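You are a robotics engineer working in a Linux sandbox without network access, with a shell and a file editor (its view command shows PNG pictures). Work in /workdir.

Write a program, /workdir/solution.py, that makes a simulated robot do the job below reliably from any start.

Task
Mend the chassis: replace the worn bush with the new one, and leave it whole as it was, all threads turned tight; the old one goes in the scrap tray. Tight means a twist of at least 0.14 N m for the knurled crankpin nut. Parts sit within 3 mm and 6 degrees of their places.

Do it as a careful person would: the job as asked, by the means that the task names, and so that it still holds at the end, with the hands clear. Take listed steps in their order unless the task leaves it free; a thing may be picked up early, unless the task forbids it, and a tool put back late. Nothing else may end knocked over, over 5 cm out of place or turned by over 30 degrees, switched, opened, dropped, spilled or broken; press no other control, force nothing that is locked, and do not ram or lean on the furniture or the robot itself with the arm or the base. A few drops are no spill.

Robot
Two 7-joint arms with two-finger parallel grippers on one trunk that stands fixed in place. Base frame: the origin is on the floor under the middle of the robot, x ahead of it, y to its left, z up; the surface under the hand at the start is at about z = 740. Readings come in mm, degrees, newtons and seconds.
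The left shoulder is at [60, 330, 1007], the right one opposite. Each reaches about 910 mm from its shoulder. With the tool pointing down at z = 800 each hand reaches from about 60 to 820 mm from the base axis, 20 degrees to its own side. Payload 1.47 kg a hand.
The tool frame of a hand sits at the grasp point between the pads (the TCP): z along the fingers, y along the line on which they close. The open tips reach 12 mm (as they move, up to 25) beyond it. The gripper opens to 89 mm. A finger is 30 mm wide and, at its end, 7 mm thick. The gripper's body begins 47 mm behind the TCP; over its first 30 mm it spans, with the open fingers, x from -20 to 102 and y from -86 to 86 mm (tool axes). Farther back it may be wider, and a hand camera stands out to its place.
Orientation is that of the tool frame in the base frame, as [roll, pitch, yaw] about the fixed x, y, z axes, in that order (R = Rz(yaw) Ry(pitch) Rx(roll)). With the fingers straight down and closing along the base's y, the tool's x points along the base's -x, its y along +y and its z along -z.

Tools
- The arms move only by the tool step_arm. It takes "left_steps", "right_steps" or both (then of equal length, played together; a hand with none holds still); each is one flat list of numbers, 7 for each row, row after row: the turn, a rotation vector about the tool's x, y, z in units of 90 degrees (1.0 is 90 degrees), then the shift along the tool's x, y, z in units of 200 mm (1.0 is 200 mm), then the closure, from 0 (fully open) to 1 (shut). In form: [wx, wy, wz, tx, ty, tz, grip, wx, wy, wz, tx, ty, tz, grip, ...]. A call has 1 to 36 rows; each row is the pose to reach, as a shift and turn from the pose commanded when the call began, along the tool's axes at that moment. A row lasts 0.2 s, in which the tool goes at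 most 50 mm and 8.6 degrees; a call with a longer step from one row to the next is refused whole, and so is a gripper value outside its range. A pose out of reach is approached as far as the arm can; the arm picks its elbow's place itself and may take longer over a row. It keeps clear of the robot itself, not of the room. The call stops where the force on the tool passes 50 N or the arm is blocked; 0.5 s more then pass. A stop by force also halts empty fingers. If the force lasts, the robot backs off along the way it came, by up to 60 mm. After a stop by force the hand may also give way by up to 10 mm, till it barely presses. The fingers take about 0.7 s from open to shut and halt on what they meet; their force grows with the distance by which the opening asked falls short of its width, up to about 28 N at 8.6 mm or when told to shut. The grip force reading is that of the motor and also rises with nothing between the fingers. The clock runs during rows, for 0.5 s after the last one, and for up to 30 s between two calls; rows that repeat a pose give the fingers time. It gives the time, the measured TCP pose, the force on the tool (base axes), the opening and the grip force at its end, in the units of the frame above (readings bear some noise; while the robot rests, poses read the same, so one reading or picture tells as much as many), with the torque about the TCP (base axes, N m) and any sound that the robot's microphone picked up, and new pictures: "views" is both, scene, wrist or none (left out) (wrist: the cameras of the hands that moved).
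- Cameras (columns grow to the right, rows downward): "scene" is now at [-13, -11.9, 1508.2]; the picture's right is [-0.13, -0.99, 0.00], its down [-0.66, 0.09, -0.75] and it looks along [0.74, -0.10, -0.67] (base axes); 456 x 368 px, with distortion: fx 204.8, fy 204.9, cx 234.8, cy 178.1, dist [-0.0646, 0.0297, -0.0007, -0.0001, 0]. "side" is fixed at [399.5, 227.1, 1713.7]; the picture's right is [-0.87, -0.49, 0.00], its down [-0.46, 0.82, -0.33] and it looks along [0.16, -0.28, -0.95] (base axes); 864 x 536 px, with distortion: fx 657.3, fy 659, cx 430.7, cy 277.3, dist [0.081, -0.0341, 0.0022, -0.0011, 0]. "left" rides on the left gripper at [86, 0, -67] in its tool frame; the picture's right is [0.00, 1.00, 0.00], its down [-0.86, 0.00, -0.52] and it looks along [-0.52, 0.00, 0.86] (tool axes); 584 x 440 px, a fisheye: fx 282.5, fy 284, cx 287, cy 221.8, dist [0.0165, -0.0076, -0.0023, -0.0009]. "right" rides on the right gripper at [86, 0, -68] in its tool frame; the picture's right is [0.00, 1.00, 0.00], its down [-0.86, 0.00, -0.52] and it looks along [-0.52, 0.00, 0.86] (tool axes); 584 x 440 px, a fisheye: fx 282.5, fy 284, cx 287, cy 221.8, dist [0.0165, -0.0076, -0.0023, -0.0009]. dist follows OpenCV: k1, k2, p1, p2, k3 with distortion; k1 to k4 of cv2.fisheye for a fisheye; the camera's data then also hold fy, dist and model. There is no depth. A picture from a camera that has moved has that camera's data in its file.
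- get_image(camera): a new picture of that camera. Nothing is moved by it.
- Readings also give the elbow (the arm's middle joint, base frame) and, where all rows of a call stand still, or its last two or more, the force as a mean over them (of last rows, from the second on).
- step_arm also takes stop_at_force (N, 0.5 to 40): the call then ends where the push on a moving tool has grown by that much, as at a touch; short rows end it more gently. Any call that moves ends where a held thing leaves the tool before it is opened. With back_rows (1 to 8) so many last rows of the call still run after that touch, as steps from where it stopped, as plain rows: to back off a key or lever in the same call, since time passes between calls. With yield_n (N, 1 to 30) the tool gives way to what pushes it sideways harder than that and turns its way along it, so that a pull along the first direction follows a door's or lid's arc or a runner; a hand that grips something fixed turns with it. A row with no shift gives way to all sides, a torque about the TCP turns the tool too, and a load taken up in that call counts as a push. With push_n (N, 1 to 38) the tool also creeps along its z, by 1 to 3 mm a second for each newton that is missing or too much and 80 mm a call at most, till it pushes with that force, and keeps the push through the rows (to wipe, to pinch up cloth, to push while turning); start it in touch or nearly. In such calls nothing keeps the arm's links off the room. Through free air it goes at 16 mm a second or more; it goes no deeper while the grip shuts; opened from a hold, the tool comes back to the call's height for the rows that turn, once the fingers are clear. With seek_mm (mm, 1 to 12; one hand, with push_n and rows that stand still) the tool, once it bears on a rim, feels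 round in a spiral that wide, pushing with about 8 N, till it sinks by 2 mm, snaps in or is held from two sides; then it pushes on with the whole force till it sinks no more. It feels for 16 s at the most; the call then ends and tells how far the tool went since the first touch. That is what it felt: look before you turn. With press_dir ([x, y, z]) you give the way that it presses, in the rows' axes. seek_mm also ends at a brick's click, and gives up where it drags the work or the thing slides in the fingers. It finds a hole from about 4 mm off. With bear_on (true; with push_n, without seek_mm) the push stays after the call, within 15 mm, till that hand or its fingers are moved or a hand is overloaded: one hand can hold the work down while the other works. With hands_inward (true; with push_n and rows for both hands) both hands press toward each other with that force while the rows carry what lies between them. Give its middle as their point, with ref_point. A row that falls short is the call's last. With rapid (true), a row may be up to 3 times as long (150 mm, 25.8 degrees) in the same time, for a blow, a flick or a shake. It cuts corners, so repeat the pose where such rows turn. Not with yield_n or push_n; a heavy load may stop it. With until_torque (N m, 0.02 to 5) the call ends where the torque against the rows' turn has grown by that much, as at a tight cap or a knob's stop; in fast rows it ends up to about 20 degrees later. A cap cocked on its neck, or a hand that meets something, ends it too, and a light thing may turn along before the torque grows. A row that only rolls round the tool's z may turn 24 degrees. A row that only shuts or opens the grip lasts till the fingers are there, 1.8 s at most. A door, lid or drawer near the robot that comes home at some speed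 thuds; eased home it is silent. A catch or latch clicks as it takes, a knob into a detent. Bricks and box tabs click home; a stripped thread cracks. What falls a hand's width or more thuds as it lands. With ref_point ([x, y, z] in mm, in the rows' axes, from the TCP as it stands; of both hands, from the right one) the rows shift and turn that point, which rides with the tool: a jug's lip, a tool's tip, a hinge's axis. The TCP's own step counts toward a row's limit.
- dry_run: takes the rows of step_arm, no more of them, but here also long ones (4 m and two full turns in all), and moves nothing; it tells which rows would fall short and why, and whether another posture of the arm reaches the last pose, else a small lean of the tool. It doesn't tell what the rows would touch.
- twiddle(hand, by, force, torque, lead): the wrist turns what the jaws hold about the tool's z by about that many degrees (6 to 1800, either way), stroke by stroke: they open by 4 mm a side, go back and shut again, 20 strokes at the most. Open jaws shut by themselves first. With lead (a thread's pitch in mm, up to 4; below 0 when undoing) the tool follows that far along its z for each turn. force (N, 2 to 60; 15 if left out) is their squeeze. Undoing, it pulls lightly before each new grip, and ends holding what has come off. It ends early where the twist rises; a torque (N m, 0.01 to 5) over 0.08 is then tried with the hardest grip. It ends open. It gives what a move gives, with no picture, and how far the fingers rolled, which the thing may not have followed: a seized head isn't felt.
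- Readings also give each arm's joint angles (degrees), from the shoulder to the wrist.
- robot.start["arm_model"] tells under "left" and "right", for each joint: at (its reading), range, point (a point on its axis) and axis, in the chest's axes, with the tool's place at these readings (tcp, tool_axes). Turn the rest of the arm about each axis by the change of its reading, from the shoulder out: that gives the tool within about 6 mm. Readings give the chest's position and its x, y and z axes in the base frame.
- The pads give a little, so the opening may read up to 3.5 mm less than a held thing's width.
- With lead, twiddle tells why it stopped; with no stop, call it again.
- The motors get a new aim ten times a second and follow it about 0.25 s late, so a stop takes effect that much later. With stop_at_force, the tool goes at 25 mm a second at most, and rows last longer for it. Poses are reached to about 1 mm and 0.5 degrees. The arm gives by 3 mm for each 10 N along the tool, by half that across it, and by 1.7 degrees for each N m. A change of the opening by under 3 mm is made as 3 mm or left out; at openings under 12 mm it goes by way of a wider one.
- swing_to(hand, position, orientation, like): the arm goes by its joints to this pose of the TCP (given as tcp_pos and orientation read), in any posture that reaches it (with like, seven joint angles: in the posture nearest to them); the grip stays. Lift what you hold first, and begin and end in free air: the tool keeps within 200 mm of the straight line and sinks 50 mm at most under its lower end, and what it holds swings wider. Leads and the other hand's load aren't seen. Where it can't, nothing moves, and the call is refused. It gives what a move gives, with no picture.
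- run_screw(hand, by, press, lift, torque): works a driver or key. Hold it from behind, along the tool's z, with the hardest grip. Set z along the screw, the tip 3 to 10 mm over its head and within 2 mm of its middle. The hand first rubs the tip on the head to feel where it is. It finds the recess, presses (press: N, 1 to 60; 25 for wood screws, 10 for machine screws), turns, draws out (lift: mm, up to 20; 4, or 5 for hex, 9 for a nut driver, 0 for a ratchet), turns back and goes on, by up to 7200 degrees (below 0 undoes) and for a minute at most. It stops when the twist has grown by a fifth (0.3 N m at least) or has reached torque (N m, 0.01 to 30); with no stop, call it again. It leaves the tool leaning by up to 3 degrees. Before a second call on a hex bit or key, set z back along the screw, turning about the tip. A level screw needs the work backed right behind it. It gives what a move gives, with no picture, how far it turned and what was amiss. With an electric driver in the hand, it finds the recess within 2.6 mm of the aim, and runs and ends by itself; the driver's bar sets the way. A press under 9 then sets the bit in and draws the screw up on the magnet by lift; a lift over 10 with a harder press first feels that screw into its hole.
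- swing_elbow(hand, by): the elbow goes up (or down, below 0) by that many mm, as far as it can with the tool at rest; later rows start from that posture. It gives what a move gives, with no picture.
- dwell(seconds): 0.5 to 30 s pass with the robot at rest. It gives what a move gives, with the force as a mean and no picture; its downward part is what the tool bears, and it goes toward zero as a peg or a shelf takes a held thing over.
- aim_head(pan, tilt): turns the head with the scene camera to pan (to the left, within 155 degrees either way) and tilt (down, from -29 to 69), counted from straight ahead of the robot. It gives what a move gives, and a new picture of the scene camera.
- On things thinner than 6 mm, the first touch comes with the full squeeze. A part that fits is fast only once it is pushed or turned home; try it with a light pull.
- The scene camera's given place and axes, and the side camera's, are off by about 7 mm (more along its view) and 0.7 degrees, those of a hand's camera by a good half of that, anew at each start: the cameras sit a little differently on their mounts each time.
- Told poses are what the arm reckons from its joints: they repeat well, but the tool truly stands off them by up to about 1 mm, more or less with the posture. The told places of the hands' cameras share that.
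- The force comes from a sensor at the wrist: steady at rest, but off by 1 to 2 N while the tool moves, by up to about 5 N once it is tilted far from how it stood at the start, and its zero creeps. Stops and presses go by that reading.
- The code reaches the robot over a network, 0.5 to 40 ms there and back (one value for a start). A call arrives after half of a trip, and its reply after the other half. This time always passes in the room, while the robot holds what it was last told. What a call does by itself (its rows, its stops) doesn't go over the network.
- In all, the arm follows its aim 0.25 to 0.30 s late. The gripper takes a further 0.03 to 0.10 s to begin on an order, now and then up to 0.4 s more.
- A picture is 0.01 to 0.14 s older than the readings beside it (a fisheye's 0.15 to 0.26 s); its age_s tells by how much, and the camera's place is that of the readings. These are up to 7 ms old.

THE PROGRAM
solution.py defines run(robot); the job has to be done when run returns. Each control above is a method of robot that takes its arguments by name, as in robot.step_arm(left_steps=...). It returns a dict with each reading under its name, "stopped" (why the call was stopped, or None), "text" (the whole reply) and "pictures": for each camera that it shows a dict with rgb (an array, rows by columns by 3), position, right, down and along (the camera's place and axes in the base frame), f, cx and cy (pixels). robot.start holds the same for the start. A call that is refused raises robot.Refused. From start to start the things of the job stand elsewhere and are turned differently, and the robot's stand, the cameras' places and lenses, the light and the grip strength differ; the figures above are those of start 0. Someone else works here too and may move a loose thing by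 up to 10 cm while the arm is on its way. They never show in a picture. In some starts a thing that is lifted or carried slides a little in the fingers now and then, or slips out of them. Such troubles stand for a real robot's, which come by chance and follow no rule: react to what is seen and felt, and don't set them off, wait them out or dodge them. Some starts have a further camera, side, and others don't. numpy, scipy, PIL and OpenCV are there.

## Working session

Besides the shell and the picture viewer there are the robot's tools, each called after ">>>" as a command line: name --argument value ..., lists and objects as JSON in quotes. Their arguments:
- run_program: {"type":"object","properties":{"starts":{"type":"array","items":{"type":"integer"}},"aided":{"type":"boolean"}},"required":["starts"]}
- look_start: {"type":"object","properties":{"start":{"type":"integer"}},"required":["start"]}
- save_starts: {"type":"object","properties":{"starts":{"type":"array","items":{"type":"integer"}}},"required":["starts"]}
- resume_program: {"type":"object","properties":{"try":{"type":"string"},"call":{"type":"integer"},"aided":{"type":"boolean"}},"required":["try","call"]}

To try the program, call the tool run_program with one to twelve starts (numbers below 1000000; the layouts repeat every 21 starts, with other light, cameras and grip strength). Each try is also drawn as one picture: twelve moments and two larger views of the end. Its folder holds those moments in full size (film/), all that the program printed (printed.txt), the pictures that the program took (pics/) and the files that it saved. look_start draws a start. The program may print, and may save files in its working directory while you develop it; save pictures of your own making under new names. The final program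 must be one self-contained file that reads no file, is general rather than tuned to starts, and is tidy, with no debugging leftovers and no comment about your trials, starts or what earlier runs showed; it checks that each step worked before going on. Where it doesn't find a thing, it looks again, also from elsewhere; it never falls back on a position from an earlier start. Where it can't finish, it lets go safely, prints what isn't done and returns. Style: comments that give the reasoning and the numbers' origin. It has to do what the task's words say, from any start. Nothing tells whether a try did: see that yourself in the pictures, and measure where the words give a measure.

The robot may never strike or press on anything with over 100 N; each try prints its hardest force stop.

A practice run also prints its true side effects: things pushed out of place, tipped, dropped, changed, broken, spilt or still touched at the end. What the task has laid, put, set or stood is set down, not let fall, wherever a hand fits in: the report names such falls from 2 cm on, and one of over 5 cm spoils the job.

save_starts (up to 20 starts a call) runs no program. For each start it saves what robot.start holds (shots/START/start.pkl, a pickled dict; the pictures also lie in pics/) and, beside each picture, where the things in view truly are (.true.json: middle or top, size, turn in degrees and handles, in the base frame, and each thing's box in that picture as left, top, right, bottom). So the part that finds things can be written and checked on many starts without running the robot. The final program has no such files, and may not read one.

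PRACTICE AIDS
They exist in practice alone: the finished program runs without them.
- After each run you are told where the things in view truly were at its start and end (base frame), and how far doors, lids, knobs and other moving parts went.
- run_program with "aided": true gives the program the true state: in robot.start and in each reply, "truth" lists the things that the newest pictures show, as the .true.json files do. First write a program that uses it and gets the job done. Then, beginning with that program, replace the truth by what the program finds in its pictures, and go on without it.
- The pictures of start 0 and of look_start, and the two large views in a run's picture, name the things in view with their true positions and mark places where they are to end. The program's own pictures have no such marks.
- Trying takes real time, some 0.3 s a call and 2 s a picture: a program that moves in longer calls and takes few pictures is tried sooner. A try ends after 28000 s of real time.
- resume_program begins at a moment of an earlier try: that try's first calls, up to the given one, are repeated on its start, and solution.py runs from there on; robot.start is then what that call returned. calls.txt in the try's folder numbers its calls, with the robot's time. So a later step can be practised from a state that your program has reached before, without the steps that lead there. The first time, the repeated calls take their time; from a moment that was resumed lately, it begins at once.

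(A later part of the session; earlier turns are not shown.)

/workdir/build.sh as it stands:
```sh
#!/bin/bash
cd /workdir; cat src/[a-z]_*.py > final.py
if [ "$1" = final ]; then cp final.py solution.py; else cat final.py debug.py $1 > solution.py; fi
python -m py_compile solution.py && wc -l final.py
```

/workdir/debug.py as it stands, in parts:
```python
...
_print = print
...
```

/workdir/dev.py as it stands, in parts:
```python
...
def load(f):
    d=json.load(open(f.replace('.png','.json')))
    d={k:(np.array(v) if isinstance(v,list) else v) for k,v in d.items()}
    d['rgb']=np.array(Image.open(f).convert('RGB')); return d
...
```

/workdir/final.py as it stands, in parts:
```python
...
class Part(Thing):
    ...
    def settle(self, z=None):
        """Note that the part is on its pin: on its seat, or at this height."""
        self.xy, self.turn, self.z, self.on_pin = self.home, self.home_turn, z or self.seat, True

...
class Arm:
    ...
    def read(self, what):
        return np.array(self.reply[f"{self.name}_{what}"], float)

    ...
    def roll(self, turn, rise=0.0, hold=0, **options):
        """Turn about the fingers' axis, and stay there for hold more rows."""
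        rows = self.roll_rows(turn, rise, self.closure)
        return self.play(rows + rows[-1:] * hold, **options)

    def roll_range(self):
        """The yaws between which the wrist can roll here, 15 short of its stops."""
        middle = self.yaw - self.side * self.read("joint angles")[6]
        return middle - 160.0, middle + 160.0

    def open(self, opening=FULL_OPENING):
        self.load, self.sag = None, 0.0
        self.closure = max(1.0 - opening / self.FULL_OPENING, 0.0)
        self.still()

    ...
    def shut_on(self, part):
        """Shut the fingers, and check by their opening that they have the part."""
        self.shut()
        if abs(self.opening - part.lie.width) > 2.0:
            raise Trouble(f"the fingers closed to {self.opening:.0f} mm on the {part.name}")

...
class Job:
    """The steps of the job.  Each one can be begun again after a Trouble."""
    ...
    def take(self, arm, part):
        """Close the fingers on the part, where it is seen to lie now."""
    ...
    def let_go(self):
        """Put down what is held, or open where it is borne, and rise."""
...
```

>>> run_program --starts '[3000,3001,3002,3003,3004,3005,3006,3007,3008,3009,3010,3011]'

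```text
start 3000: the program ran to its end; ended at 627 s after 309 calls; force stops 0; side effects: none; picture: runs/033_start3000/film.png
truly, at the start (base frame, mm): new bush middle [539.0, 336.0, 747.0], turned 25.0 degrees; crankpin bush middle [659.0, 30.0, 808.0], turned -90.0 degrees; short coupling rod middle [659.0, 130.0, 810.0], turned -90.0 degrees; knurled crankpin nut middle [659.0, 230.0, 822.0], turned -90.0 degrees; knurled crankpin nut middle [659.0, 30.0, 822.0], turned -90.0 degrees; worn bush middle [659.0, 230.0, 808.0], turned -90.0 degrees; tray top [714.0, -222.0, 744.0], turned -52.0 degrees
truly, at the end (base frame, mm): new bush middle [659.0, 231.0, 808.0], turned 14.0 degrees; crankpin bush middle [659.0, 31.0, 808.0], turned -90.0 degrees; short coupling rod middle [659.0, 131.0, 810.0], turned -90.0 degrees; knurled crankpin nut middle [659.0, 230.0, 822.0], turned 19.0 degrees; knurled crankpin nut middle [659.0, 30.0, 822.0], turned 29.0 degrees; worn bush middle [717.0, -222.0, 751.0], turned -140.0 degrees; tray top [714.0, -222.0, 744.0], turned -52.0 degrees; fire bar middle [445.0, -487.0, 764.0], turned 0.0 degrees; fire bar middle [445.0, -520.0, 764.0], turned 0.0 degrees; scrap tray middle [714.0, -222.0, 754.0], turned -52.0 degrees; fire bar middle [445.0, -553.0, 764.0], turned 0.0 degrees; fire bar middle [445.0, -586.0, 764.0], turned 0.0 degrees; fire bar middle [445.0, -619.0, 764.0], turned 0.0 degrees; chassis leaflet middle [877.0, 215.0, 873.0], turned -89.0 degrees
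The chassis is mended.

start 3001: the program ran to its end; ended at 566 s after 272 calls; force stops 0; side effects: none; picture: runs/033_start3001/film.png
truly, at the start (base frame, mm): new bush middle [510.0, 388.0, 747.0], turned 178.0 degrees; crankpin bush middle [609.0, -20.0, 808.0], turned -90.0 degrees; short coupling rod middle [609.0, 80.0, 810.0], turned -90.0 degrees; knurled crankpin nut middle [609.0, 180.0, 822.0], turned -90.0 degrees; knurled crankpin nut middle [609.0, -20.0, 822.0], turned -90.0 degrees; worn bush middle [609.0, 180.0, 808.0], turned -90.0 degrees; tray top [499.0, -103.0, 744.0], turned -91.0 degrees; scrap tray middle [499.0, -103.0, 754.0], turned -91.0 degrees
truly, at the end (base frame, mm): new bush middle [609.0, 180.0, 808.0], turned 156.0 degrees; crankpin bush middle [609.0, -20.0, 808.0], turned -90.0 degrees; short coupling rod middle [609.0, 81.0, 810.0], turned -90.0 degrees; knurled crankpin nut middle [609.0, 180.0, 822.0], turned 13.0 degrees; knurled crankpin nut middle [609.0, -20.0, 822.0], turned -34.0 degrees; worn bush middle [504.0, -107.0, 751.0], turned -120.0 degrees; tray top [499.0, -103.0, 744.0], turned -91.0 degrees; fire bar middle [395.0, -537.0, 764.0], turned 0.0 degrees; fire bar middle [395.0, -570.0, 764.0], turned 0.0 degrees; scrap tray middle [499.0, -103.0, 754.0], turned -91.0 degrees; fire bar middle [395.0, -603.0, 764.0], turned 0.0 degrees; fire bar middle [395.0, -636.0, 764.0], turned 0.0 degrees; chassis leaflet middle [862.0, 121.0, 873.0], turned -83.0 degrees; fire bar middle [395.0, -669.0, 764.0], turned 0.0 degrees
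The chassis is mended.

start 3002: the program ran to its end; ended at 599 s after 296 calls; force stops 0; side effects: none; picture: runs/033_start3002/film.png
truly, at the start (base frame, mm): new bush middle [495.0, 289.0, 747.0], turned -88.0 degrees; crankpin bush middle [609.0, -20.0, 808.0], turned -90.0 degrees; short coupling rod middle [609.0, 80.0, 810.0], turned -90.0 degrees; knurled crankpin nut middle [609.0, 180.0, 822.0], turned -90.0 degrees; knurled crankpin nut middle [609.0, -20.0, 822.0], turned -90.0 degrees; worn bush middle [609.0, 180.0, 808.0], turned -90.0 degrees; tray top [539.0, -225.0, 744.0], turned -105.0 degrees; scrap tray middle [539.0, -225.0, 754.0], turned -105.0 degrees
truly, at the end (base frame, mm): new bush middle [609.0, 180.0, 808.0], turned -97.0 degrees; crankpin bush middle [609.0, -20.0, 808.0], turned -90.0 degrees; short coupling rod middle [609.0, 80.0, 810.0], turned -90.0 degrees; knurled crankpin nut middle [609.0, 180.0, 822.0], turned 18.0 degrees; knurled crankpin nut middle [609.0, -20.0, 822.0], turned -33.0 degrees; worn bush middle [548.0, -220.0, 751.0], turned -137.0 degrees; tray top [539.0, -225.0, 744.0], turned -105.0 degrees; scrap tray middle [539.0, -225.0, 754.0], turned -105.0 degrees; fire bar middle [395.0, -537.0, 764.0], turned 0.0 degrees; fire bar middle [395.0, -570.0, 764.0], turned 0.0 degrees; fire bar middle [395.0, -603.0, 764.0], turned 0.0 degrees; chassis leaflet middle [851.0, 150.0, 873.0], turned -95.0 degrees; fire bar middle [395.0, -636.0, 764.0], turned 0.0 degrees; fire bar middle [395.0, -669.0, 764.0], turned 0.0 degrees
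The chassis is mended.

start 3003: the program ran to its end; ended at 642 s after 321 calls; force stops 0; side effects: none; picture: runs/033_start3003/film.png
truly, at the start (base frame, mm): new bush middle [732.0, 236.0, 747.0], turned -63.0 degrees; crankpin bush middle [659.0, -120.0, 808.0], turned -90.0 degrees; short coupling rod middle [659.0, -20.0, 810.0], turned -90.0 degrees; knurled crankpin nut middle [659.0, 80.0, 822.0], turned -90.0 degrees; knurled crankpin nut middle [659.0, -120.0, 822.0], turned -90.0 degrees; worn bush middle [659.0, 80.0, 808.0], turned -90.0 degrees; tray top [521.0, -252.0, 744.0], turned -109.0 degrees; scrap tray middle [521.0, -252.0, 754.0], turned -109.0 degrees
truly, at the end (base frame, mm): new bush middle [659.0, 80.0, 808.0], turned -77.0 degrees; crankpin bush middle [659.0, -120.0, 808.0], turned -90.0 degrees; short coupling rod middle [660.0, -20.0, 810.0], turned -90.0 degrees; knurled crankpin nut middle [659.0, 80.0, 822.0], turned 48.0 degrees; knurled crankpin nut middle [659.0, -120.0, 822.0], turned -33.0 degrees; worn bush middle [523.0, -254.0, 751.0], turned -127.0 degrees; tray top [521.0, -252.0, 744.0], turned -109.0 degrees; scrap tray middle [521.0, -252.0, 754.0], turned -109.0 degrees; fire bar middle [445.0, -637.0, 764.0], turned 0.0 degrees; fire bar middle [445.0, -670.0, 764.0], turned 0.0 degrees; fire bar middle [445.0, -703.0, 764.0], turned 0.0 degrees
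Trouble: the left nut slipped from the fingers.
The chassis is mended.

start 3004: the program ran to its end; ended at 674 s after 344 calls; force stops 0; side effects: none; picture: runs/033_start3004/film.png
truly, at the start (base frame, mm): new bush middle [550.0, 226.0, 747.0], turned -43.0 degrees; crankpin bush middle [659.0, -70.0, 808.0], turned -90.0 degrees; short coupling rod middle [659.0, 30.0, 810.0], turned -90.0 degrees; knurled crankpin nut middle [659.0, 130.0, 822.0], turned -90.0 degrees; knurled crankpin nut middle [659.0, -70.0, 822.0], turned -90.0 degrees; worn bush middle [659.0, 130.0, 808.0], turned -90.0 degrees; tray top [512.0, -162.0, 744.0], turned -113.0 degrees; fire bar middle [445.0, -587.0, 764.0], turned 0.0 degrees; fire bar middle [445.0, -620.0, 764.0], turned 0.0 degrees; fire bar middle [445.0, -653.0, 764.0], turned 0.0 degrees; fire bar middle [445.0, -686.0, 764.0], turned 0.0 degrees; fire bar middle [445.0, -719.0, 764.0], turned 0.0 degrees; ashpan middle [452.0, -855.0, 765.0], turned -90.0 degrees
truly, at the end (base frame, mm): new bush middle [659.0, 131.0, 808.0], turned -49.0 degrees; crankpin bush middle [659.0, -69.0, 808.0], turned -91.0 degrees; short coupling rod middle [659.0, 31.0, 810.0], turned -90.0 degrees; knurled crankpin nut middle [659.0, 130.0, 822.0], turned 25.0 degrees; knurled crankpin nut middle [659.0, -70.0, 822.0], turned -161.0 degrees; worn bush middle [515.0, -168.0, 751.0], turned -119.0 degrees; tray top [512.0, -162.0, 744.0], turned -113.0 degrees; scrap tray middle [512.0, -162.0, 754.0], turned -113.0 degrees; fire bar middle [445.0, -587.0, 764.0], turned 0.0 degrees; fire bar middle [445.0, -620.0, 764.0], turned 0.0 degrees; fire bar middle [445.0, -653.0, 764.0], turned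 0.0 degrees; fire bar middle [445.0, -686.0, 764.0], turned 0.0 degrees
Trouble: the right nut slipped from the fingers.
Trouble: the right nut had to be turned over.
The chassis is mended.

start 3005: the program ran to its end; ended at 585 s after 299 calls; force stops 0; side effects: none; picture: runs/033_start3005/film.png
truly, at the start (base frame, mm): new bush middle [699.0, 380.0, 747.0], turned -86.0 degrees; crankpin bush middle [609.0, 30.0, 808.0], turned -90.0 degrees; short coupling rod middle [609.0, 130.0, 810.0], turned -90.0 degrees; knurled crankpin nut middle [609.0, 230.0, 822.0], turned -90.0 degrees; knurled crankpin nut middle [609.0, 30.0, 822.0], turned -90.0 degrees; worn bush middle [609.0, 230.0, 808.0], turned -90.0 degrees; tray top [625.0, -203.0, 744.0], turned -89.0 degrees; scrap tray middle [625.0, -203.0, 754.0], turned -89.0 degrees
truly, at the end (base frame, mm): new bush middle [609.0, 231.0, 808.0], turned -100.0 degrees; crankpin bush middle [609.0, 31.0, 808.0], turned -90.0 degrees; short coupling rod middle [609.0, 131.0, 810.0], turned -90.0 degrees; knurled crankpin nut middle [609.0, 230.0, 822.0], turned 25.0 degrees; knurled crankpin nut middle [609.0, 30.0, 822.0], turned 32.0 degrees; worn bush middle [627.0, -205.0, 751.0], turned -140.0 degrees; tray top [625.0, -203.0, 744.0], turned -89.0 degrees; scrap tray middle [625.0, -203.0, 754.0], turned -89.0 degrees; fire bar middle [395.0, -487.0, 764.0], turned 0.0 degrees; fire bar middle [395.0, -520.0, 764.0], turned 0.0 degrees; fire bar middle [395.0, -553.0, 764.0], turned 0.0 degrees; fire bar middle [395.0, -586.0, 764.0], turned 0.0 degrees; fire bar middle [395.0, -619.0, 764.0], turned 0.0 degrees
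The chassis is mended.

start 3006: the program ran to its end; ended at 585 s after 278 calls; force stops 0; side effects: none; picture: runs/033_start3006/film.png
truly, at the start (base frame, mm): new bush middle [484.0, 102.0, 747.0], turned 62.0 degrees; crankpin bush middle [659.0, -170.0, 808.0], turned -90.0 degrees; short coupling rod middle [659.0, -70.0, 810.0], turned -90.0 degrees; knurled crankpin nut middle [659.0, 30.0, 822.0], turned -90.0 degrees; knurled crankpin nut middle [659.0, -170.0, 822.0], turned -90.0 degrees; worn bush middle [659.0, 30.0, 808.0], turned -90.0 degrees; tray top [561.0, -23.0, 744.0], turned 87.0 degrees; scrap tray middle [561.0, -23.0, 754.0], turned 87.0 degrees
truly, at the end (base frame, mm): new bush middle [659.0, 31.0, 808.0], turned 65.0 degrees; crankpin bush middle [659.0, -169.0, 808.0], turned -90.0 degrees; short coupling rod middle [659.0, -69.0, 810.0], turned -90.0 degrees; knurled crankpin nut middle [659.0, 30.0, 822.0], turned 30.0 degrees; knurled crankpin nut middle [659.0, -170.0, 822.0], turned -37.0 degrees; worn bush middle [561.0, -22.0, 751.0], turned -99.0 degrees; tray top [561.0, -23.0, 744.0], turned 87.0 degrees; fire bar middle [445.0, -687.0, 764.0], turned 0.0 degrees; scrap tray middle [561.0, -23.0, 754.0], turned 87.0 degrees
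The chassis is mended.

start 3007: the program ran to its end; ended at 760 s after 407 calls; force stops 0; side effects: none; picture: runs/033_start3007/film.png
truly, at the start (base frame, mm): new bush middle [506.0, 106.0, 747.0], turned -176.0 degrees; crankpin bush middle [609.0, -20.0, 808.0], turned -90.0 degrees; short coupling rod middle [609.0, 80.0, 810.0], turned -90.0 degrees; knurled crankpin nut middle [609.0, 180.0, 822.0], turned -90.0 degrees; knurled crankpin nut middle [609.0, -20.0, 822.0], turned -90.0 degrees; worn bush middle [609.0, 180.0, 808.0], turned -90.0 degrees; tray top [495.0, -251.0, 744.0], turned -91.0 degrees; scrap tray middle [495.0, -251.0, 754.0], turned -91.0 degrees
truly, at the end (base frame, mm): new bush middle [609.0, 180.0, 808.0], turned 135.0 degrees; crankpin bush middle [609.0, -20.0, 808.0], turned -90.0 degrees; short coupling rod middle [609.0, 80.0, 810.0], turned -90.0 degrees; knurled crankpin nut middle [609.0, 180.0, 822.0], turned 12.0 degrees; knurled crankpin nut middle [609.0, -20.0, 822.0], turned 120.0 degrees; worn bush middle [495.0, -253.0, 751.0], turned -139.0 degrees; tray top [495.0, -251.0, 744.0], turned -91.0 degrees; scrap tray middle [495.0, -251.0, 754.0], turned -91.0 degrees; fire bar middle [395.0, -537.0, 764.0], turned 0.0 degrees; fire bar middle [395.0, -570.0, 764.0], turned 0.0 degrees; chassis leaflet middle [860.0, 176.0, 873.0], turned -92.0 degrees; fire bar middle [395.0, -603.0, 764.0], turned 0.0 degrees; fire bar middle [395.0, -636.0, 764.0], turned 0.0 degrees; fire bar middle [395.0, -669.0, 764.0], turned 0.0 degrees
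Trouble: the left nut slipped from the fingers.
Trouble: the right nut slipped from the fingers.
Trouble: the right nut slipped from the fingers.
Trouble: the right nut had to be turned over.
The chassis is mended.

start 3008: the program ran to its end; ended at 613 s after 303 calls; force stops 0; side effects: none; picture: runs/033_start3008/film.png
truly, at the start (base frame, mm): new bush middle [488.0, 258.0, 747.0], turned 28.0 degrees; crankpin bush middle [609.0, -170.0, 808.0], turned -90.0 degrees; short coupling rod middle [609.0, -70.0, 810.0], turned -90.0 degrees; knurled crankpin nut middle [609.0, 30.0, 822.0], turned -90.0 degrees; knurled crankpin nut middle [609.0, -170.0, 822.0], turned -90.0 degrees; worn bush middle [609.0, 30.0, 808.0], turned -90.0 degrees; tray top [521.0, -371.0, 744.0], turned -65.0 degrees; scrap tray middle [521.0, -371.0, 754.0], turned -65.0 degrees
truly, at the end (base frame, mm): new bush middle [609.0, 30.0, 808.0], turned 11.0 degrees; crankpin bush middle [609.0, -170.0, 808.0], turned -90.0 degrees; short coupling rod middle [610.0, -70.0, 810.0], turned -90.0 degrees; knurled crankpin nut middle [609.0, 30.0, 822.0], turned 21.0 degrees; knurled crankpin nut middle [609.0, -170.0, 822.0], turned -38.0 degrees; worn bush middle [522.0, -366.0, 751.0], turned -127.0 degrees; tray top [521.0, -371.0, 744.0], turned -65.0 degrees; scrap tray middle [521.0, -371.0, 754.0], turned -65.0 degrees; fire bar middle [395.0, -687.0, 764.0], turned 0.0 degrees
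Trouble: the rod slipped from the fingers.
The chassis is mended.

start 3009: the program ran to its end; ended at 647 s after 336 calls; force stops 0; side effects: none; picture: runs/033_start3009/film.png
truly, at the start (base frame, mm): new bush middle [661.0, 297.0, 747.0], turned -176.0 degrees; crankpin bush middle [609.0, -70.0, 808.0], turned -90.0 degrees; short coupling rod middle [609.0, 30.0, 810.0], turned -90.0 degrees; knurled crankpin nut middle [609.0, 130.0, 822.0], turned -90.0 degrees; knurled crankpin nut middle [609.0, -70.0, 822.0], turned -90.0 degrees; worn bush middle [609.0, 130.0, 808.0], turned -90.0 degrees; tray top [697.0, -333.0, 744.0], turned -121.0 degrees; scrap tray middle [697.0, -333.0, 754.0], turned -121.0 degrees
truly, at the end (base frame, mm): new bush middle [609.0, 130.0, 808.0], turned 177.0 degrees; crankpin bush middle [609.0, -70.0, 808.0], turned -90.0 degrees; short coupling rod middle [609.0, 30.0, 810.0], turned -90.0 degrees; knurled crankpin nut middle [609.0, 130.0, 822.0], turned 23.0 degrees; knurled crankpin nut middle [609.0, -70.0, 822.0], turned -28.0 degrees; worn bush middle [701.0, -331.0, 751.0], turned -109.0 degrees; tray top [697.0, -333.0, 744.0], turned -121.0 degrees; scrap tray middle [697.0, -333.0, 754.0], turned -121.0 degrees; fire bar middle [395.0, -587.0, 764.0], turned 0.0 degrees; fire bar middle [395.0, -620.0, 764.0], turned 0.0 degrees; fire bar middle [395.0, -653.0, 764.0], turned 0.0 degrees; fire bar middle [395.0, -686.0, 764.0], turned 0.0 degrees
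Trouble: the worn bush does not show under the fingers.
Trouble: the new bush slipped from the fingers.
The chassis is mended.

start 3010: the program ran to its end; ended at 691 s after 351 calls; force stops 0; side effects: none; picture: runs/033_start3010/film.png
truly, at the start (base frame, mm): new bush middle [605.0, 230.0, 747.0], turned -33.0 degrees; crankpin bush middle [609.0, -170.0, 808.0], turned -90.0 degrees; short coupling rod middle [609.0, -70.0, 810.0], turned -90.0 degrees; knurled crankpin nut middle [609.0, 30.0, 822.0], turned -90.0 degrees; knurled crankpin nut middle [609.0, -170.0, 822.0], turned -90.0 degrees; worn bush middle [609.0, 30.0, 808.0], turned -90.0 degrees; tray top [567.0, -349.0, 744.0], turned -93.0 degrees; scrap tray middle [567.0, -349.0, 754.0], turned -93.0 degrees
truly, at the end (base frame, mm): new bush middle [609.0, 30.0, 808.0], turned -46.0 degrees; crankpin bush middle [609.0, -170.0, 808.0], turned -90.0 degrees; short coupling rod middle [609.0, -69.0, 810.0], turned -90.0 degrees; knurled crankpin nut middle [609.0, 30.0, 822.0], turned 35.0 degrees; knurled crankpin nut middle [609.0, -170.0, 822.0], turned -30.0 degrees; worn bush middle [568.0, -350.0, 751.0], turned -121.0 degrees; tray top [567.0, -349.0, 744.0], turned -93.0 degrees; scrap tray middle [567.0, -349.0, 754.0], turned -93.0 degrees; chassis leaflet middle [847.0, -156.0, 873.0], turned -94.0 degrees; fire bar middle [395.0, -687.0, 764.0], turned 0.0 degrees
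Trouble: the left nut slipped from the fingers.
Trouble: the left nut lay badly.
The chassis is mended.

start 3011: the program ran to its end; ended at 631 s after 305 calls; force stops 0; side effects: none; picture: runs/033_start3011/film.png
truly, at the start (base frame, mm): new bush middle [523.0, 308.0, 747.0], turned 137.0 degrees; crankpin bush middle [609.0, -20.0, 808.0], turned -90.0 degrees; short coupling rod middle [609.0, 80.0, 810.0], turned -90.0 degrees; knurled crankpin nut middle [609.0, 180.0, 822.0], turned -90.0 degrees; knurled crankpin nut middle [609.0, -20.0, 822.0], turned -90.0 degrees; worn bush middle [609.0, 180.0, 808.0], turned -90.0 degrees; tray top [600.0, -283.0, 744.0], turned -87.0 degrees; scrap tray middle [600.0, -283.0, 754.0], turned -87.0 degrees
truly, at the end (base frame, mm): new bush middle [609.0, 181.0, 808.0], turned 125.0 degrees; crankpin bush middle [609.0, -20.0, 808.0], turned -89.0 degrees; short coupling rod middle [609.0, 81.0, 810.0], turned -90.0 degrees; knurled crankpin nut middle [609.0, 180.0, 822.0], turned 15.0 degrees; knurled crankpin nut middle [609.0, -20.0, 822.0], turned -36.0 degrees; worn bush middle [601.0, -284.0, 751.0], turned -144.0 degrees; tray top [600.0, -283.0, 744.0], turned -87.0 degrees; scrap tray middle [600.0, -283.0, 754.0], turned -87.0 degrees; fire bar middle [395.0, -537.0, 764.0], turned 0.0 degrees; fire bar middle [395.0, -570.0, 764.0], turned 0.0 degrees; fire bar middle [395.0, -603.0, 764.0], turned 0.0 degrees; fire bar middle [395.0, -636.0, 764.0], turned 0.0 degrees; fire bar middle [395.0, -669.0, 764.0], turned 0.0 degrees
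The chassis is mended.
```

```bash
cd /workdir; cat x6.py; ls runs/033_start3009 runs/033_start3009/pics | head -120 | tr '\n' ' '; tail -3 runs/033_start3004/calls.txt runs/033_start3007/calls.txt; cat lk.py
```

```text
def breakaway(job, nut, label):
    arm = nut.arm
    job.take(arm, nut)
    arm.open(36.0); arm.roll(np.mean(arm.roll_range()) - 30.0 - arm.yaw, hold=1)
    idle = arm.read("moment")[2]; arm.shut_on(nut); tw = []
    for _ in range(14):
        arm.roll(2.0, hold=2); tw.append(round(float(idle - arm.read("moment")[2]), 2))
    _print(label, nut.name, 'loosening twist', tw)
    job.let_go()

def run(robot):
    job = Job(robot)
    steps = list(job.steps())
    while steps and attempt(job.let_go, job.find_again, steps[0][1]):
        if steps.pop(0)[0] == "measuring the chassis":
            breakaway(job, job.nuts[0], 'before')
    _print('left over', [n for n, _ in steps])
    for nut in job.nuts:
        breakaway(job, nut, 'after')
        job.fit_nut(nut)
    attempt(job.let_go, *(arm.retire for arm in job.arms))
runs/033_start3009: calls.txt film film.png pics printed.txt solution.py  runs/033_start3009/pics: 000_left.json 000_left.png 000_right.json 000_right.png 000_scene.json 000_scene.png 000_side.json 000_side.png 006_left.json 006_left.png 011_left.json 011_left.png 013_left.json 013_left.png 016_left.json 016_left.png 018_left.json 018_left.png 020_left.json 020_left.png 023_left.json 023_left.png 031_right.json 031_right.png 033_right.json 033_right.png 035_right.json 035_right.png 038_right.json 038_right.png 040_right.json 040_right.png 042_right.json 042_right.png 080_left.json 080_left.png 117_right.json 117_right.png 129_left.json 129_left.png 135_left.json 135_left.png 138_left.json 138_left.png 148_left.json 148_left.png 153_right.json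 153_right.png 165_left.json 165_left.png 176_right.json 176_right.png 179_right.json 179_right.png 186_left.json 186_left.png 192_right.json 192_right.png 196_right.json 196_right.png 199_right.json 199_right.png 201_right.json 201_right.png 208_right.json 208_right.png 210_right.json 210_right.png 219_right.json 219_right.png 224_left.json 224_left.png 226_left.json 226_left.png 235_left.json 235_left.png 238_left.json 238_left.png 242_left.json 242_left.png 246_left.json 246_left.png 248_left.json 248_left.png 255_left.json 255_left.png 263_left.json 263_left.png 267_left.json 267_left.png 270_left.json 270_left.png 275_left.json 275_left.png 277_left.json 277_left.png 285_left.json 285_left.png 289_left.json 289_left.png 291_left.json 291_left.png 297_left.json 297_left.png 332_left.json 332_left.png 337_right.json 337_right.png 339_right.json 339_right.png 346_right.json # helpers to load the looks of a try
from dev import *
def looks(tr):
    L=pickle.load(open(f'runs/{tr}/looks.pkl','rb')); out={}
    fs=sorted([f for f in glob.glob(f"runs/{tr}/pics/*.png") if '/000_' not in f],key=lambda f:int(f.split('/')[-1].split('_')[0]))
    import json
    js=[json.load(open(f[:-4]+'.json')) for f in fs]; k=0
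    for l in L:
        eye=l['tcp']+l['axes']@Arm.CAMERA
        ok=lambda j: np.linalg.norm(np.array(j['position'])-eye)<4 and abs(np.dot(j['right'],l['axes'][:,1]))>.999
        i=k
        while i<len(fs) and not ok(js[i]): i+=1
        if i==len(fs): continue
        l['file']=fs[i]; out[l['n']]=l; k=i+1
    return out
def view(l):
    p=load(l['file']); p['position']=l['tcp']+l['axes']@Arm.CAMERA
    return View(p,l['mount'],(l['tcp'],l['axes'],l['opening']))
def tr(l,name): return [t for t in (l['truth'] or []) if name in t['name'] and 'centre' in t]
def crop(v,p,half=40,sc=5,label=''):
    return overlay(v,[np.array([p],float)],half,sc,label=label)tail: option used in invalid context -- 3
```

View /workdir/runs/033_start3007/film.png

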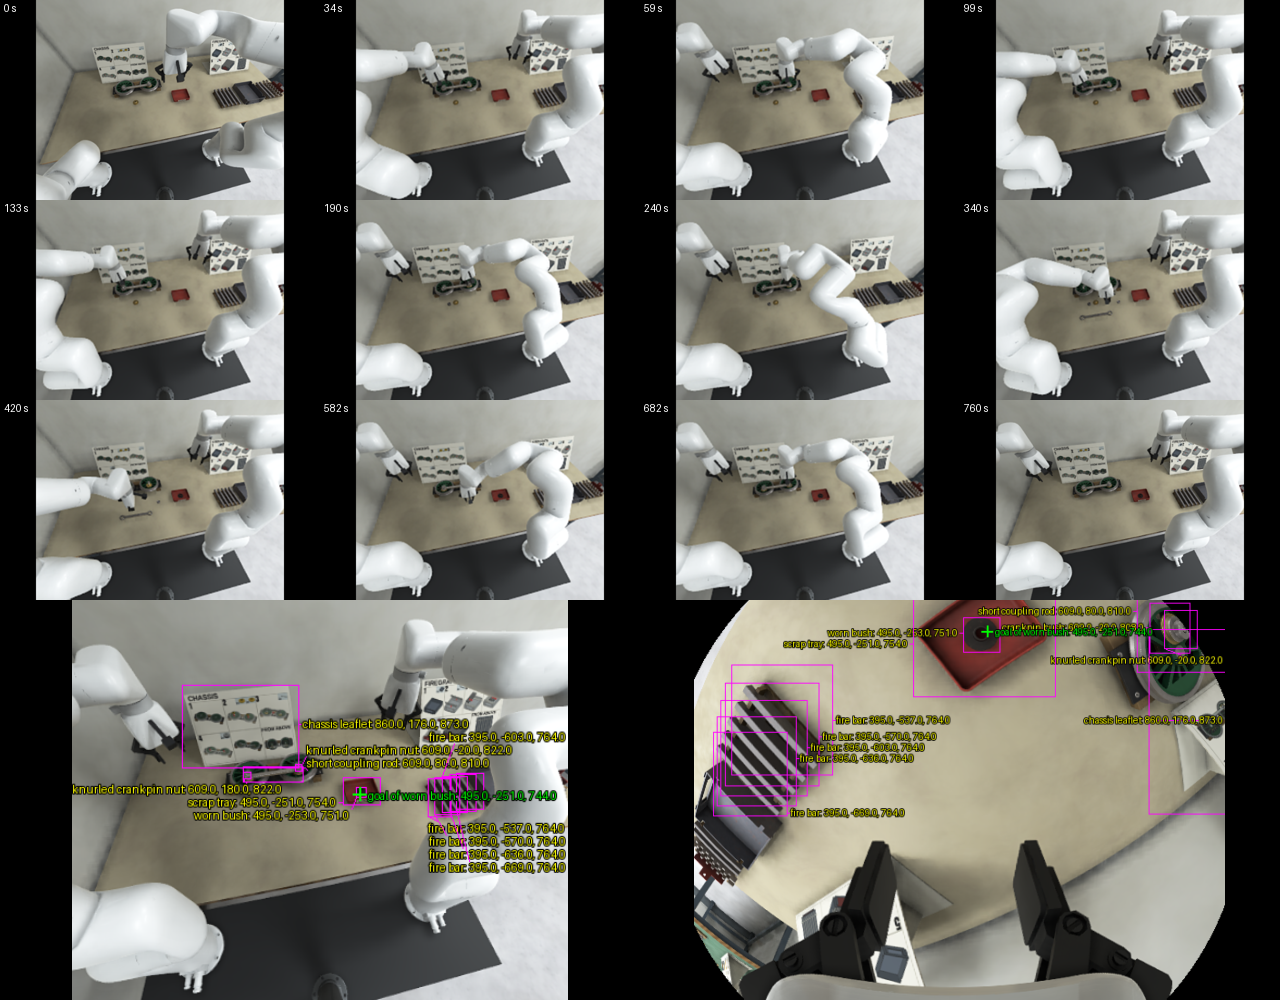

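```bash
cd /workdir; python - <<'E'
import cv2, numpy as np, json
fs=['148_left','153_right','165_left','176_right','179_right','186_left','192_right','196_right','199_right','201_right','208_right','210_right']
ims=[]
for f in fs:
    im=cv2.imread(f'runs/033_start3009/pics/{f}.png'); j=json.load(open(f'runs/033_start3009/pics/{f}.json'))
    im=cv2.resize(im,(438,330)); cv2.putText(im,f+' '+str(np.round(j['position']).astype(int).tolist()),(5,18),0,0.5,(0,255,255),1); ims.append(im)
cv2.imwrite('pics/s3009.png',np.vstack([np.hstack(ims[i:i+3]) for i in range(0,12,3)]))
E
for s in 3004 3007; do tail -n 2 runs/033_start$s/calls.txt; done
```

```text
343 671.3 s step_arm
344 673.6 s swing_to
406 759.0 s step_arm
407 760.3 s swing_to
```

View /workdir/pics/s3009.png

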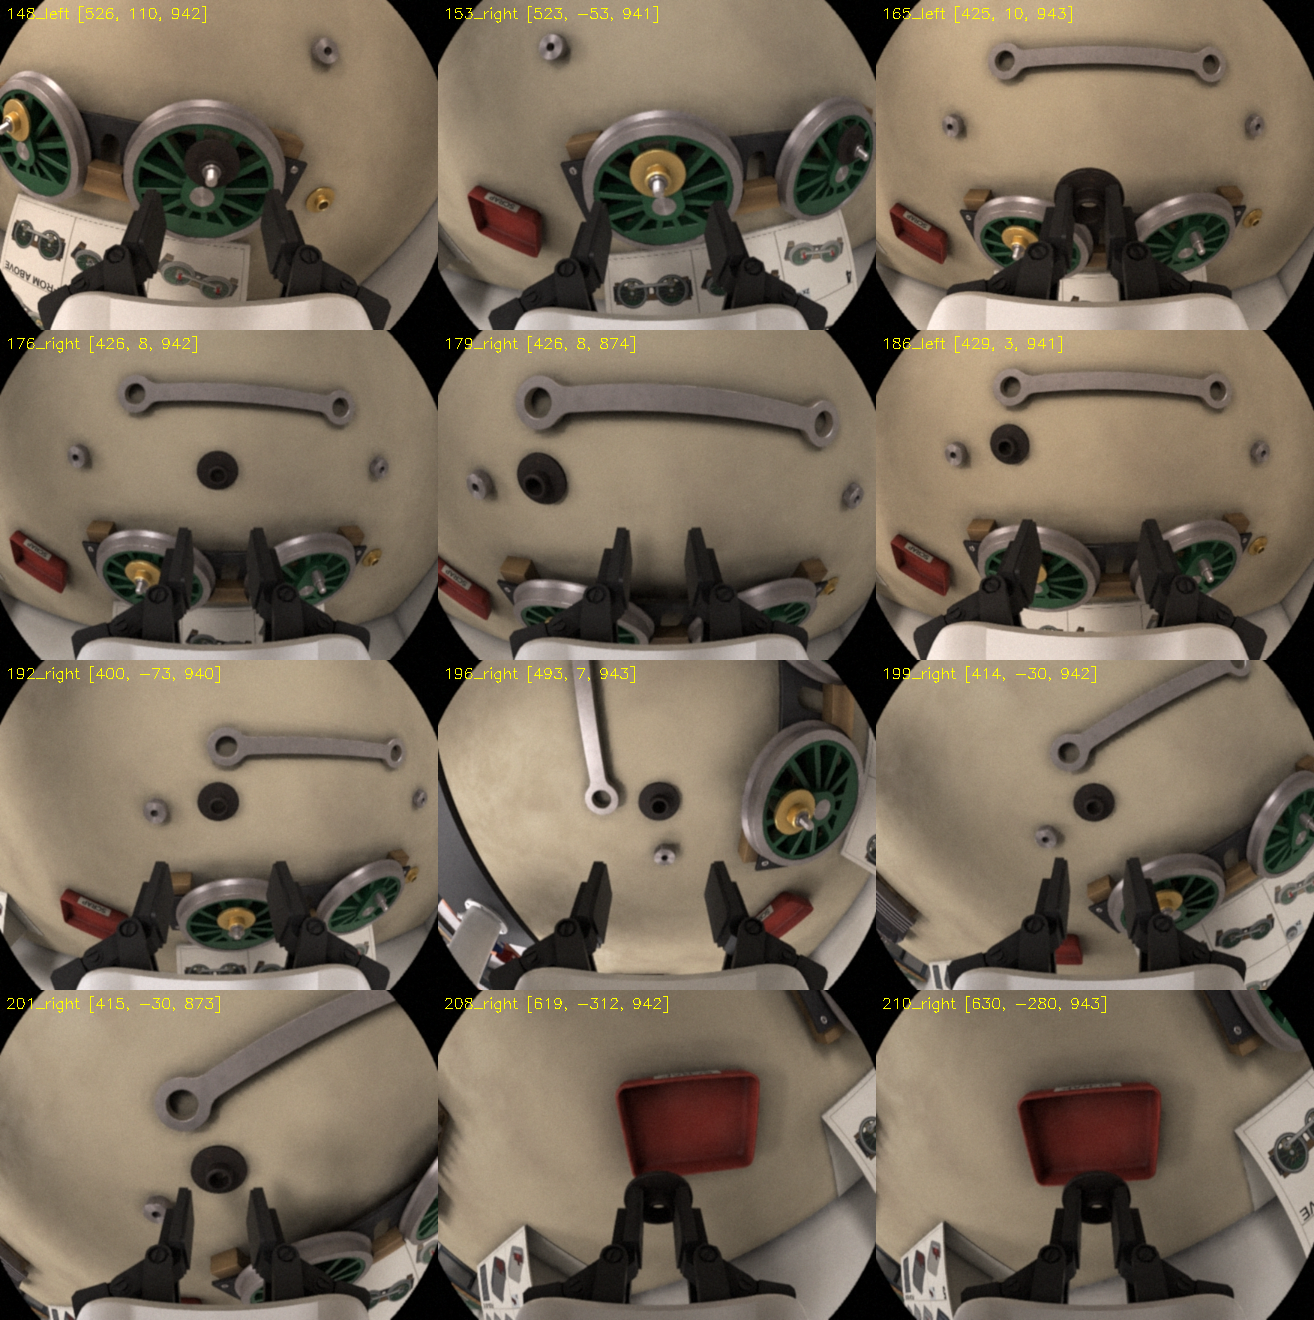

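```bash
cd /workdir; cat > x10.py <<'E'

def run(robot):
    job = Job(robot)
    homes = [(659., 130.), (659., -70.)] if robot.start['time_s'] < 720 else [(609., 180.), (609., -20.)]
    for nut, home, arm in zip(job.nuts, homes, job.arms):
        nut.home, nut.arm = np.array(home), arm
        nut.settle()
    for nut in job.nuts:
        arm = nut.arm
        job.take(arm, nut)
        arm.open(36.0); arm.roll(np.mean(arm.roll_range()) - 30.0 - arm.yaw, hold=1)
        idle = arm.read("moment")[2]; arm.shut_on(nut); tw = []
        for _ in range(24):
            arm.roll(2.0, hold=2); tw.append(round(float(idle - arm.read("moment")[2]), 2))
        _print(nut.name, 'loosening twist', tw)
        job.let_go()
E
./build.sh x10.py
```

```text
1431 final.py
```

>>> resume_program --try "033_start3004" --call 344

```text
start 3004: the program ran to its end; ended at 765 s after 71 calls; force stops 0; side effects: none; picture: runs/034_start3004/film.png
truly, at the start (base frame, mm): new bush middle [550.0, 226.0, 747.0], turned -43.0 degrees; crankpin bush middle [659.0, -70.0, 808.0], turned -90.0 degrees; short coupling rod middle [659.0, 30.0, 810.0], turned -90.0 degrees; knurled crankpin nut middle [659.0, 130.0, 822.0], turned -90.0 degrees; knurled crankpin nut middle [659.0, -70.0, 822.0], turned -90.0 degrees; worn bush middle [659.0, 130.0, 808.0], turned -90.0 degrees; tray top [512.0, -162.0, 744.0], turned -113.0 degrees; fire bar middle [445.0, -587.0, 764.0], turned 0.0 degrees; fire bar middle [445.0, -620.0, 764.0], turned 0.0 degrees; fire bar middle [445.0, -653.0, 764.0], turned 0.0 degrees; fire bar middle [445.0, -686.0, 764.0], turned 0.0 degrees; fire bar middle [445.0, -719.0, 764.0], turned 0.0 degrees; ashpan middle [452.0, -855.0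, 765.0], turned -90.0 degrees
truly, at the end (base frame, mm): new bush middle [659.0, 131.0, 808.0], turned -49.0 degrees; crankpin bush middle [659.0, -69.0, 808.0], turned -91.0 degrees; short coupling rod middle [659.0, 31.0, 810.0], turned -90.0 degrees; knurled crankpin nut middle [659.0, 130.0, 823.0], turned 71.0 degrees; knurled crankpin nut middle [659.0, -70.0, 823.0], turned -114.0 degrees; worn bush middle [515.0, -168.0, 751.0], turned -119.0 degrees; tray top [512.0, -162.0, 744.0], turned -113.0 degrees; scrap tray middle [512.0, -162.0, 754.0], turned -113.0 degrees; chassis leaflet middle [901.0, 0.0, 873.0], turned -92.0 degrees
left nut loosening twist [0.23, 0.23, 0.24, 0.23, 0.19, 0.18, 0.18, 0.15, 0.12, 0.09, 0.09, 0.07, 0.05, 0.04, 0.03, 0.03, 0.03, 0.03, 0.03, 0.03, 0.03, 0.03, 0.03, 0.03]
right nut loosening twist [0.24, 0.24, 0.22, 0.2, 0.17, 0.16, 0.14, 0.08, 0.09, 0.09, 0.06, 0.05, 0.02, 0.02, 0.01, 0.02, 0.02, 0.02, 0.02, 0.02, 0.02, 0.02, 0.03, 0.03]
```

>>> resume_program --try "033_start3007" --call 407

```text
start 3007: the program ran to its end; ended at 850 s after 71 calls; force stops 0; side effects: none; picture: runs/035_start3007/film.png
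truly, at the start (base frame, mm): new bush middle [506.0, 106.0, 747.0], turned -176.0 degrees; crankpin bush middle [609.0, -20.0, 808.0], turned -90.0 degrees; short coupling rod middle [609.0, 80.0, 810.0], turned -90.0 degrees; knurled crankpin nut middle [609.0, 180.0, 822.0], turned -90.0 degrees; knurled crankpin nut middle [609.0, -20.0, 822.0], turned -90.0 degrees; worn bush middle [609.0, 180.0, 808.0], turned -90.0 degrees; tray top [495.0, -251.0, 744.0], turned -91.0 degrees; scrap tray middle [495.0, -251.0, 754.0], turned -91.0 degrees
truly, at the end (base frame, mm): new bush middle [609.0, 180.0, 808.0], turned 135.0 degrees; crankpin bush middle [609.0, -20.0, 808.0], turned -90.0 degrees; short coupling rod middle [609.0, 80.0, 810.0], turned -90.0 degrees; knurled crankpin nut middle [609.0, 180.0, 823.0], turned 60.0 degrees; knurled crankpin nut middle [609.0, -20.0, 823.0], turned 166.0 degrees; worn bush middle [495.0, -253.0, 751.0], turned -139.0 degrees; tray top [495.0, -251.0, 744.0], turned -91.0 degrees; scrap tray middle [495.0, -251.0, 754.0], turned -91.0 degrees; chassis leaflet middle [860.0, 176.0, 873.0], turned -92.0 degrees
left nut loosening twist [0.25, 0.24, 0.19, 0.19, 0.15, 0.14, 0.14, 0.11, 0.11, 0.08, 0.06, 0.04, 0.03, 0.02, 0.02, 0.02, 0.03, 0.03, 0.03, 0.03, 0.03, 0.03, 0.02, 0.03]
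right nut loosening twist [0.22, 0.19, 0.22, 0.23, 0.2, 0.19, 0.17, 0.14, 0.11, 0.12, 0.1, 0.08, 0.06, 0.05, 0.01, 0.02, 0.01, 0.02, 0.01, 0.02, 0.02, 0.02, 0.03, 0.02]
```

```bash
cd /workdir; ./build.sh final; cmp solution.py final_v2.py && cmp solution.py runs/033_start3000/solution.py && echo identical; tail -n 14 solution.py; grep -c "Trouble: .*slipped" runs/033_start30*/printed.txt
```

```text
1431 final.py
identical
            print(f"Trouble: {trouble}.")
    return False


def run(robot):
    job = Job(robot)
    steps = list(job.steps())
    while steps and attempt(job.let_go, job.find_again, steps[0][1]):
        steps.pop(0)
    attempt(job.let_go, *(arm.retire for arm in job.arms))
    if steps:
        print(f"Not done: {', '.join(name for name, _ in steps)}.")
    else:
        print("The chassis is mended.")
runs/033_start3000/printed.txt:0
runs/033_start3001/printed.txt:0
runs/033_start3002/printed.txt:0
runs/033_start3003/printed.txt:1
runs/033_start3004/printed.txt:1
runs/033_start3005/printed.txt:0
runs/033_start3006/printed.txt:0
runs/033_start3007/printed.txt:3
runs/033_start3008/printed.txt:1
runs/033_start3009/printed.txt:1
runs/033_start3010/printed.txt:1
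runs/033_start3011/printed.txt:0
```

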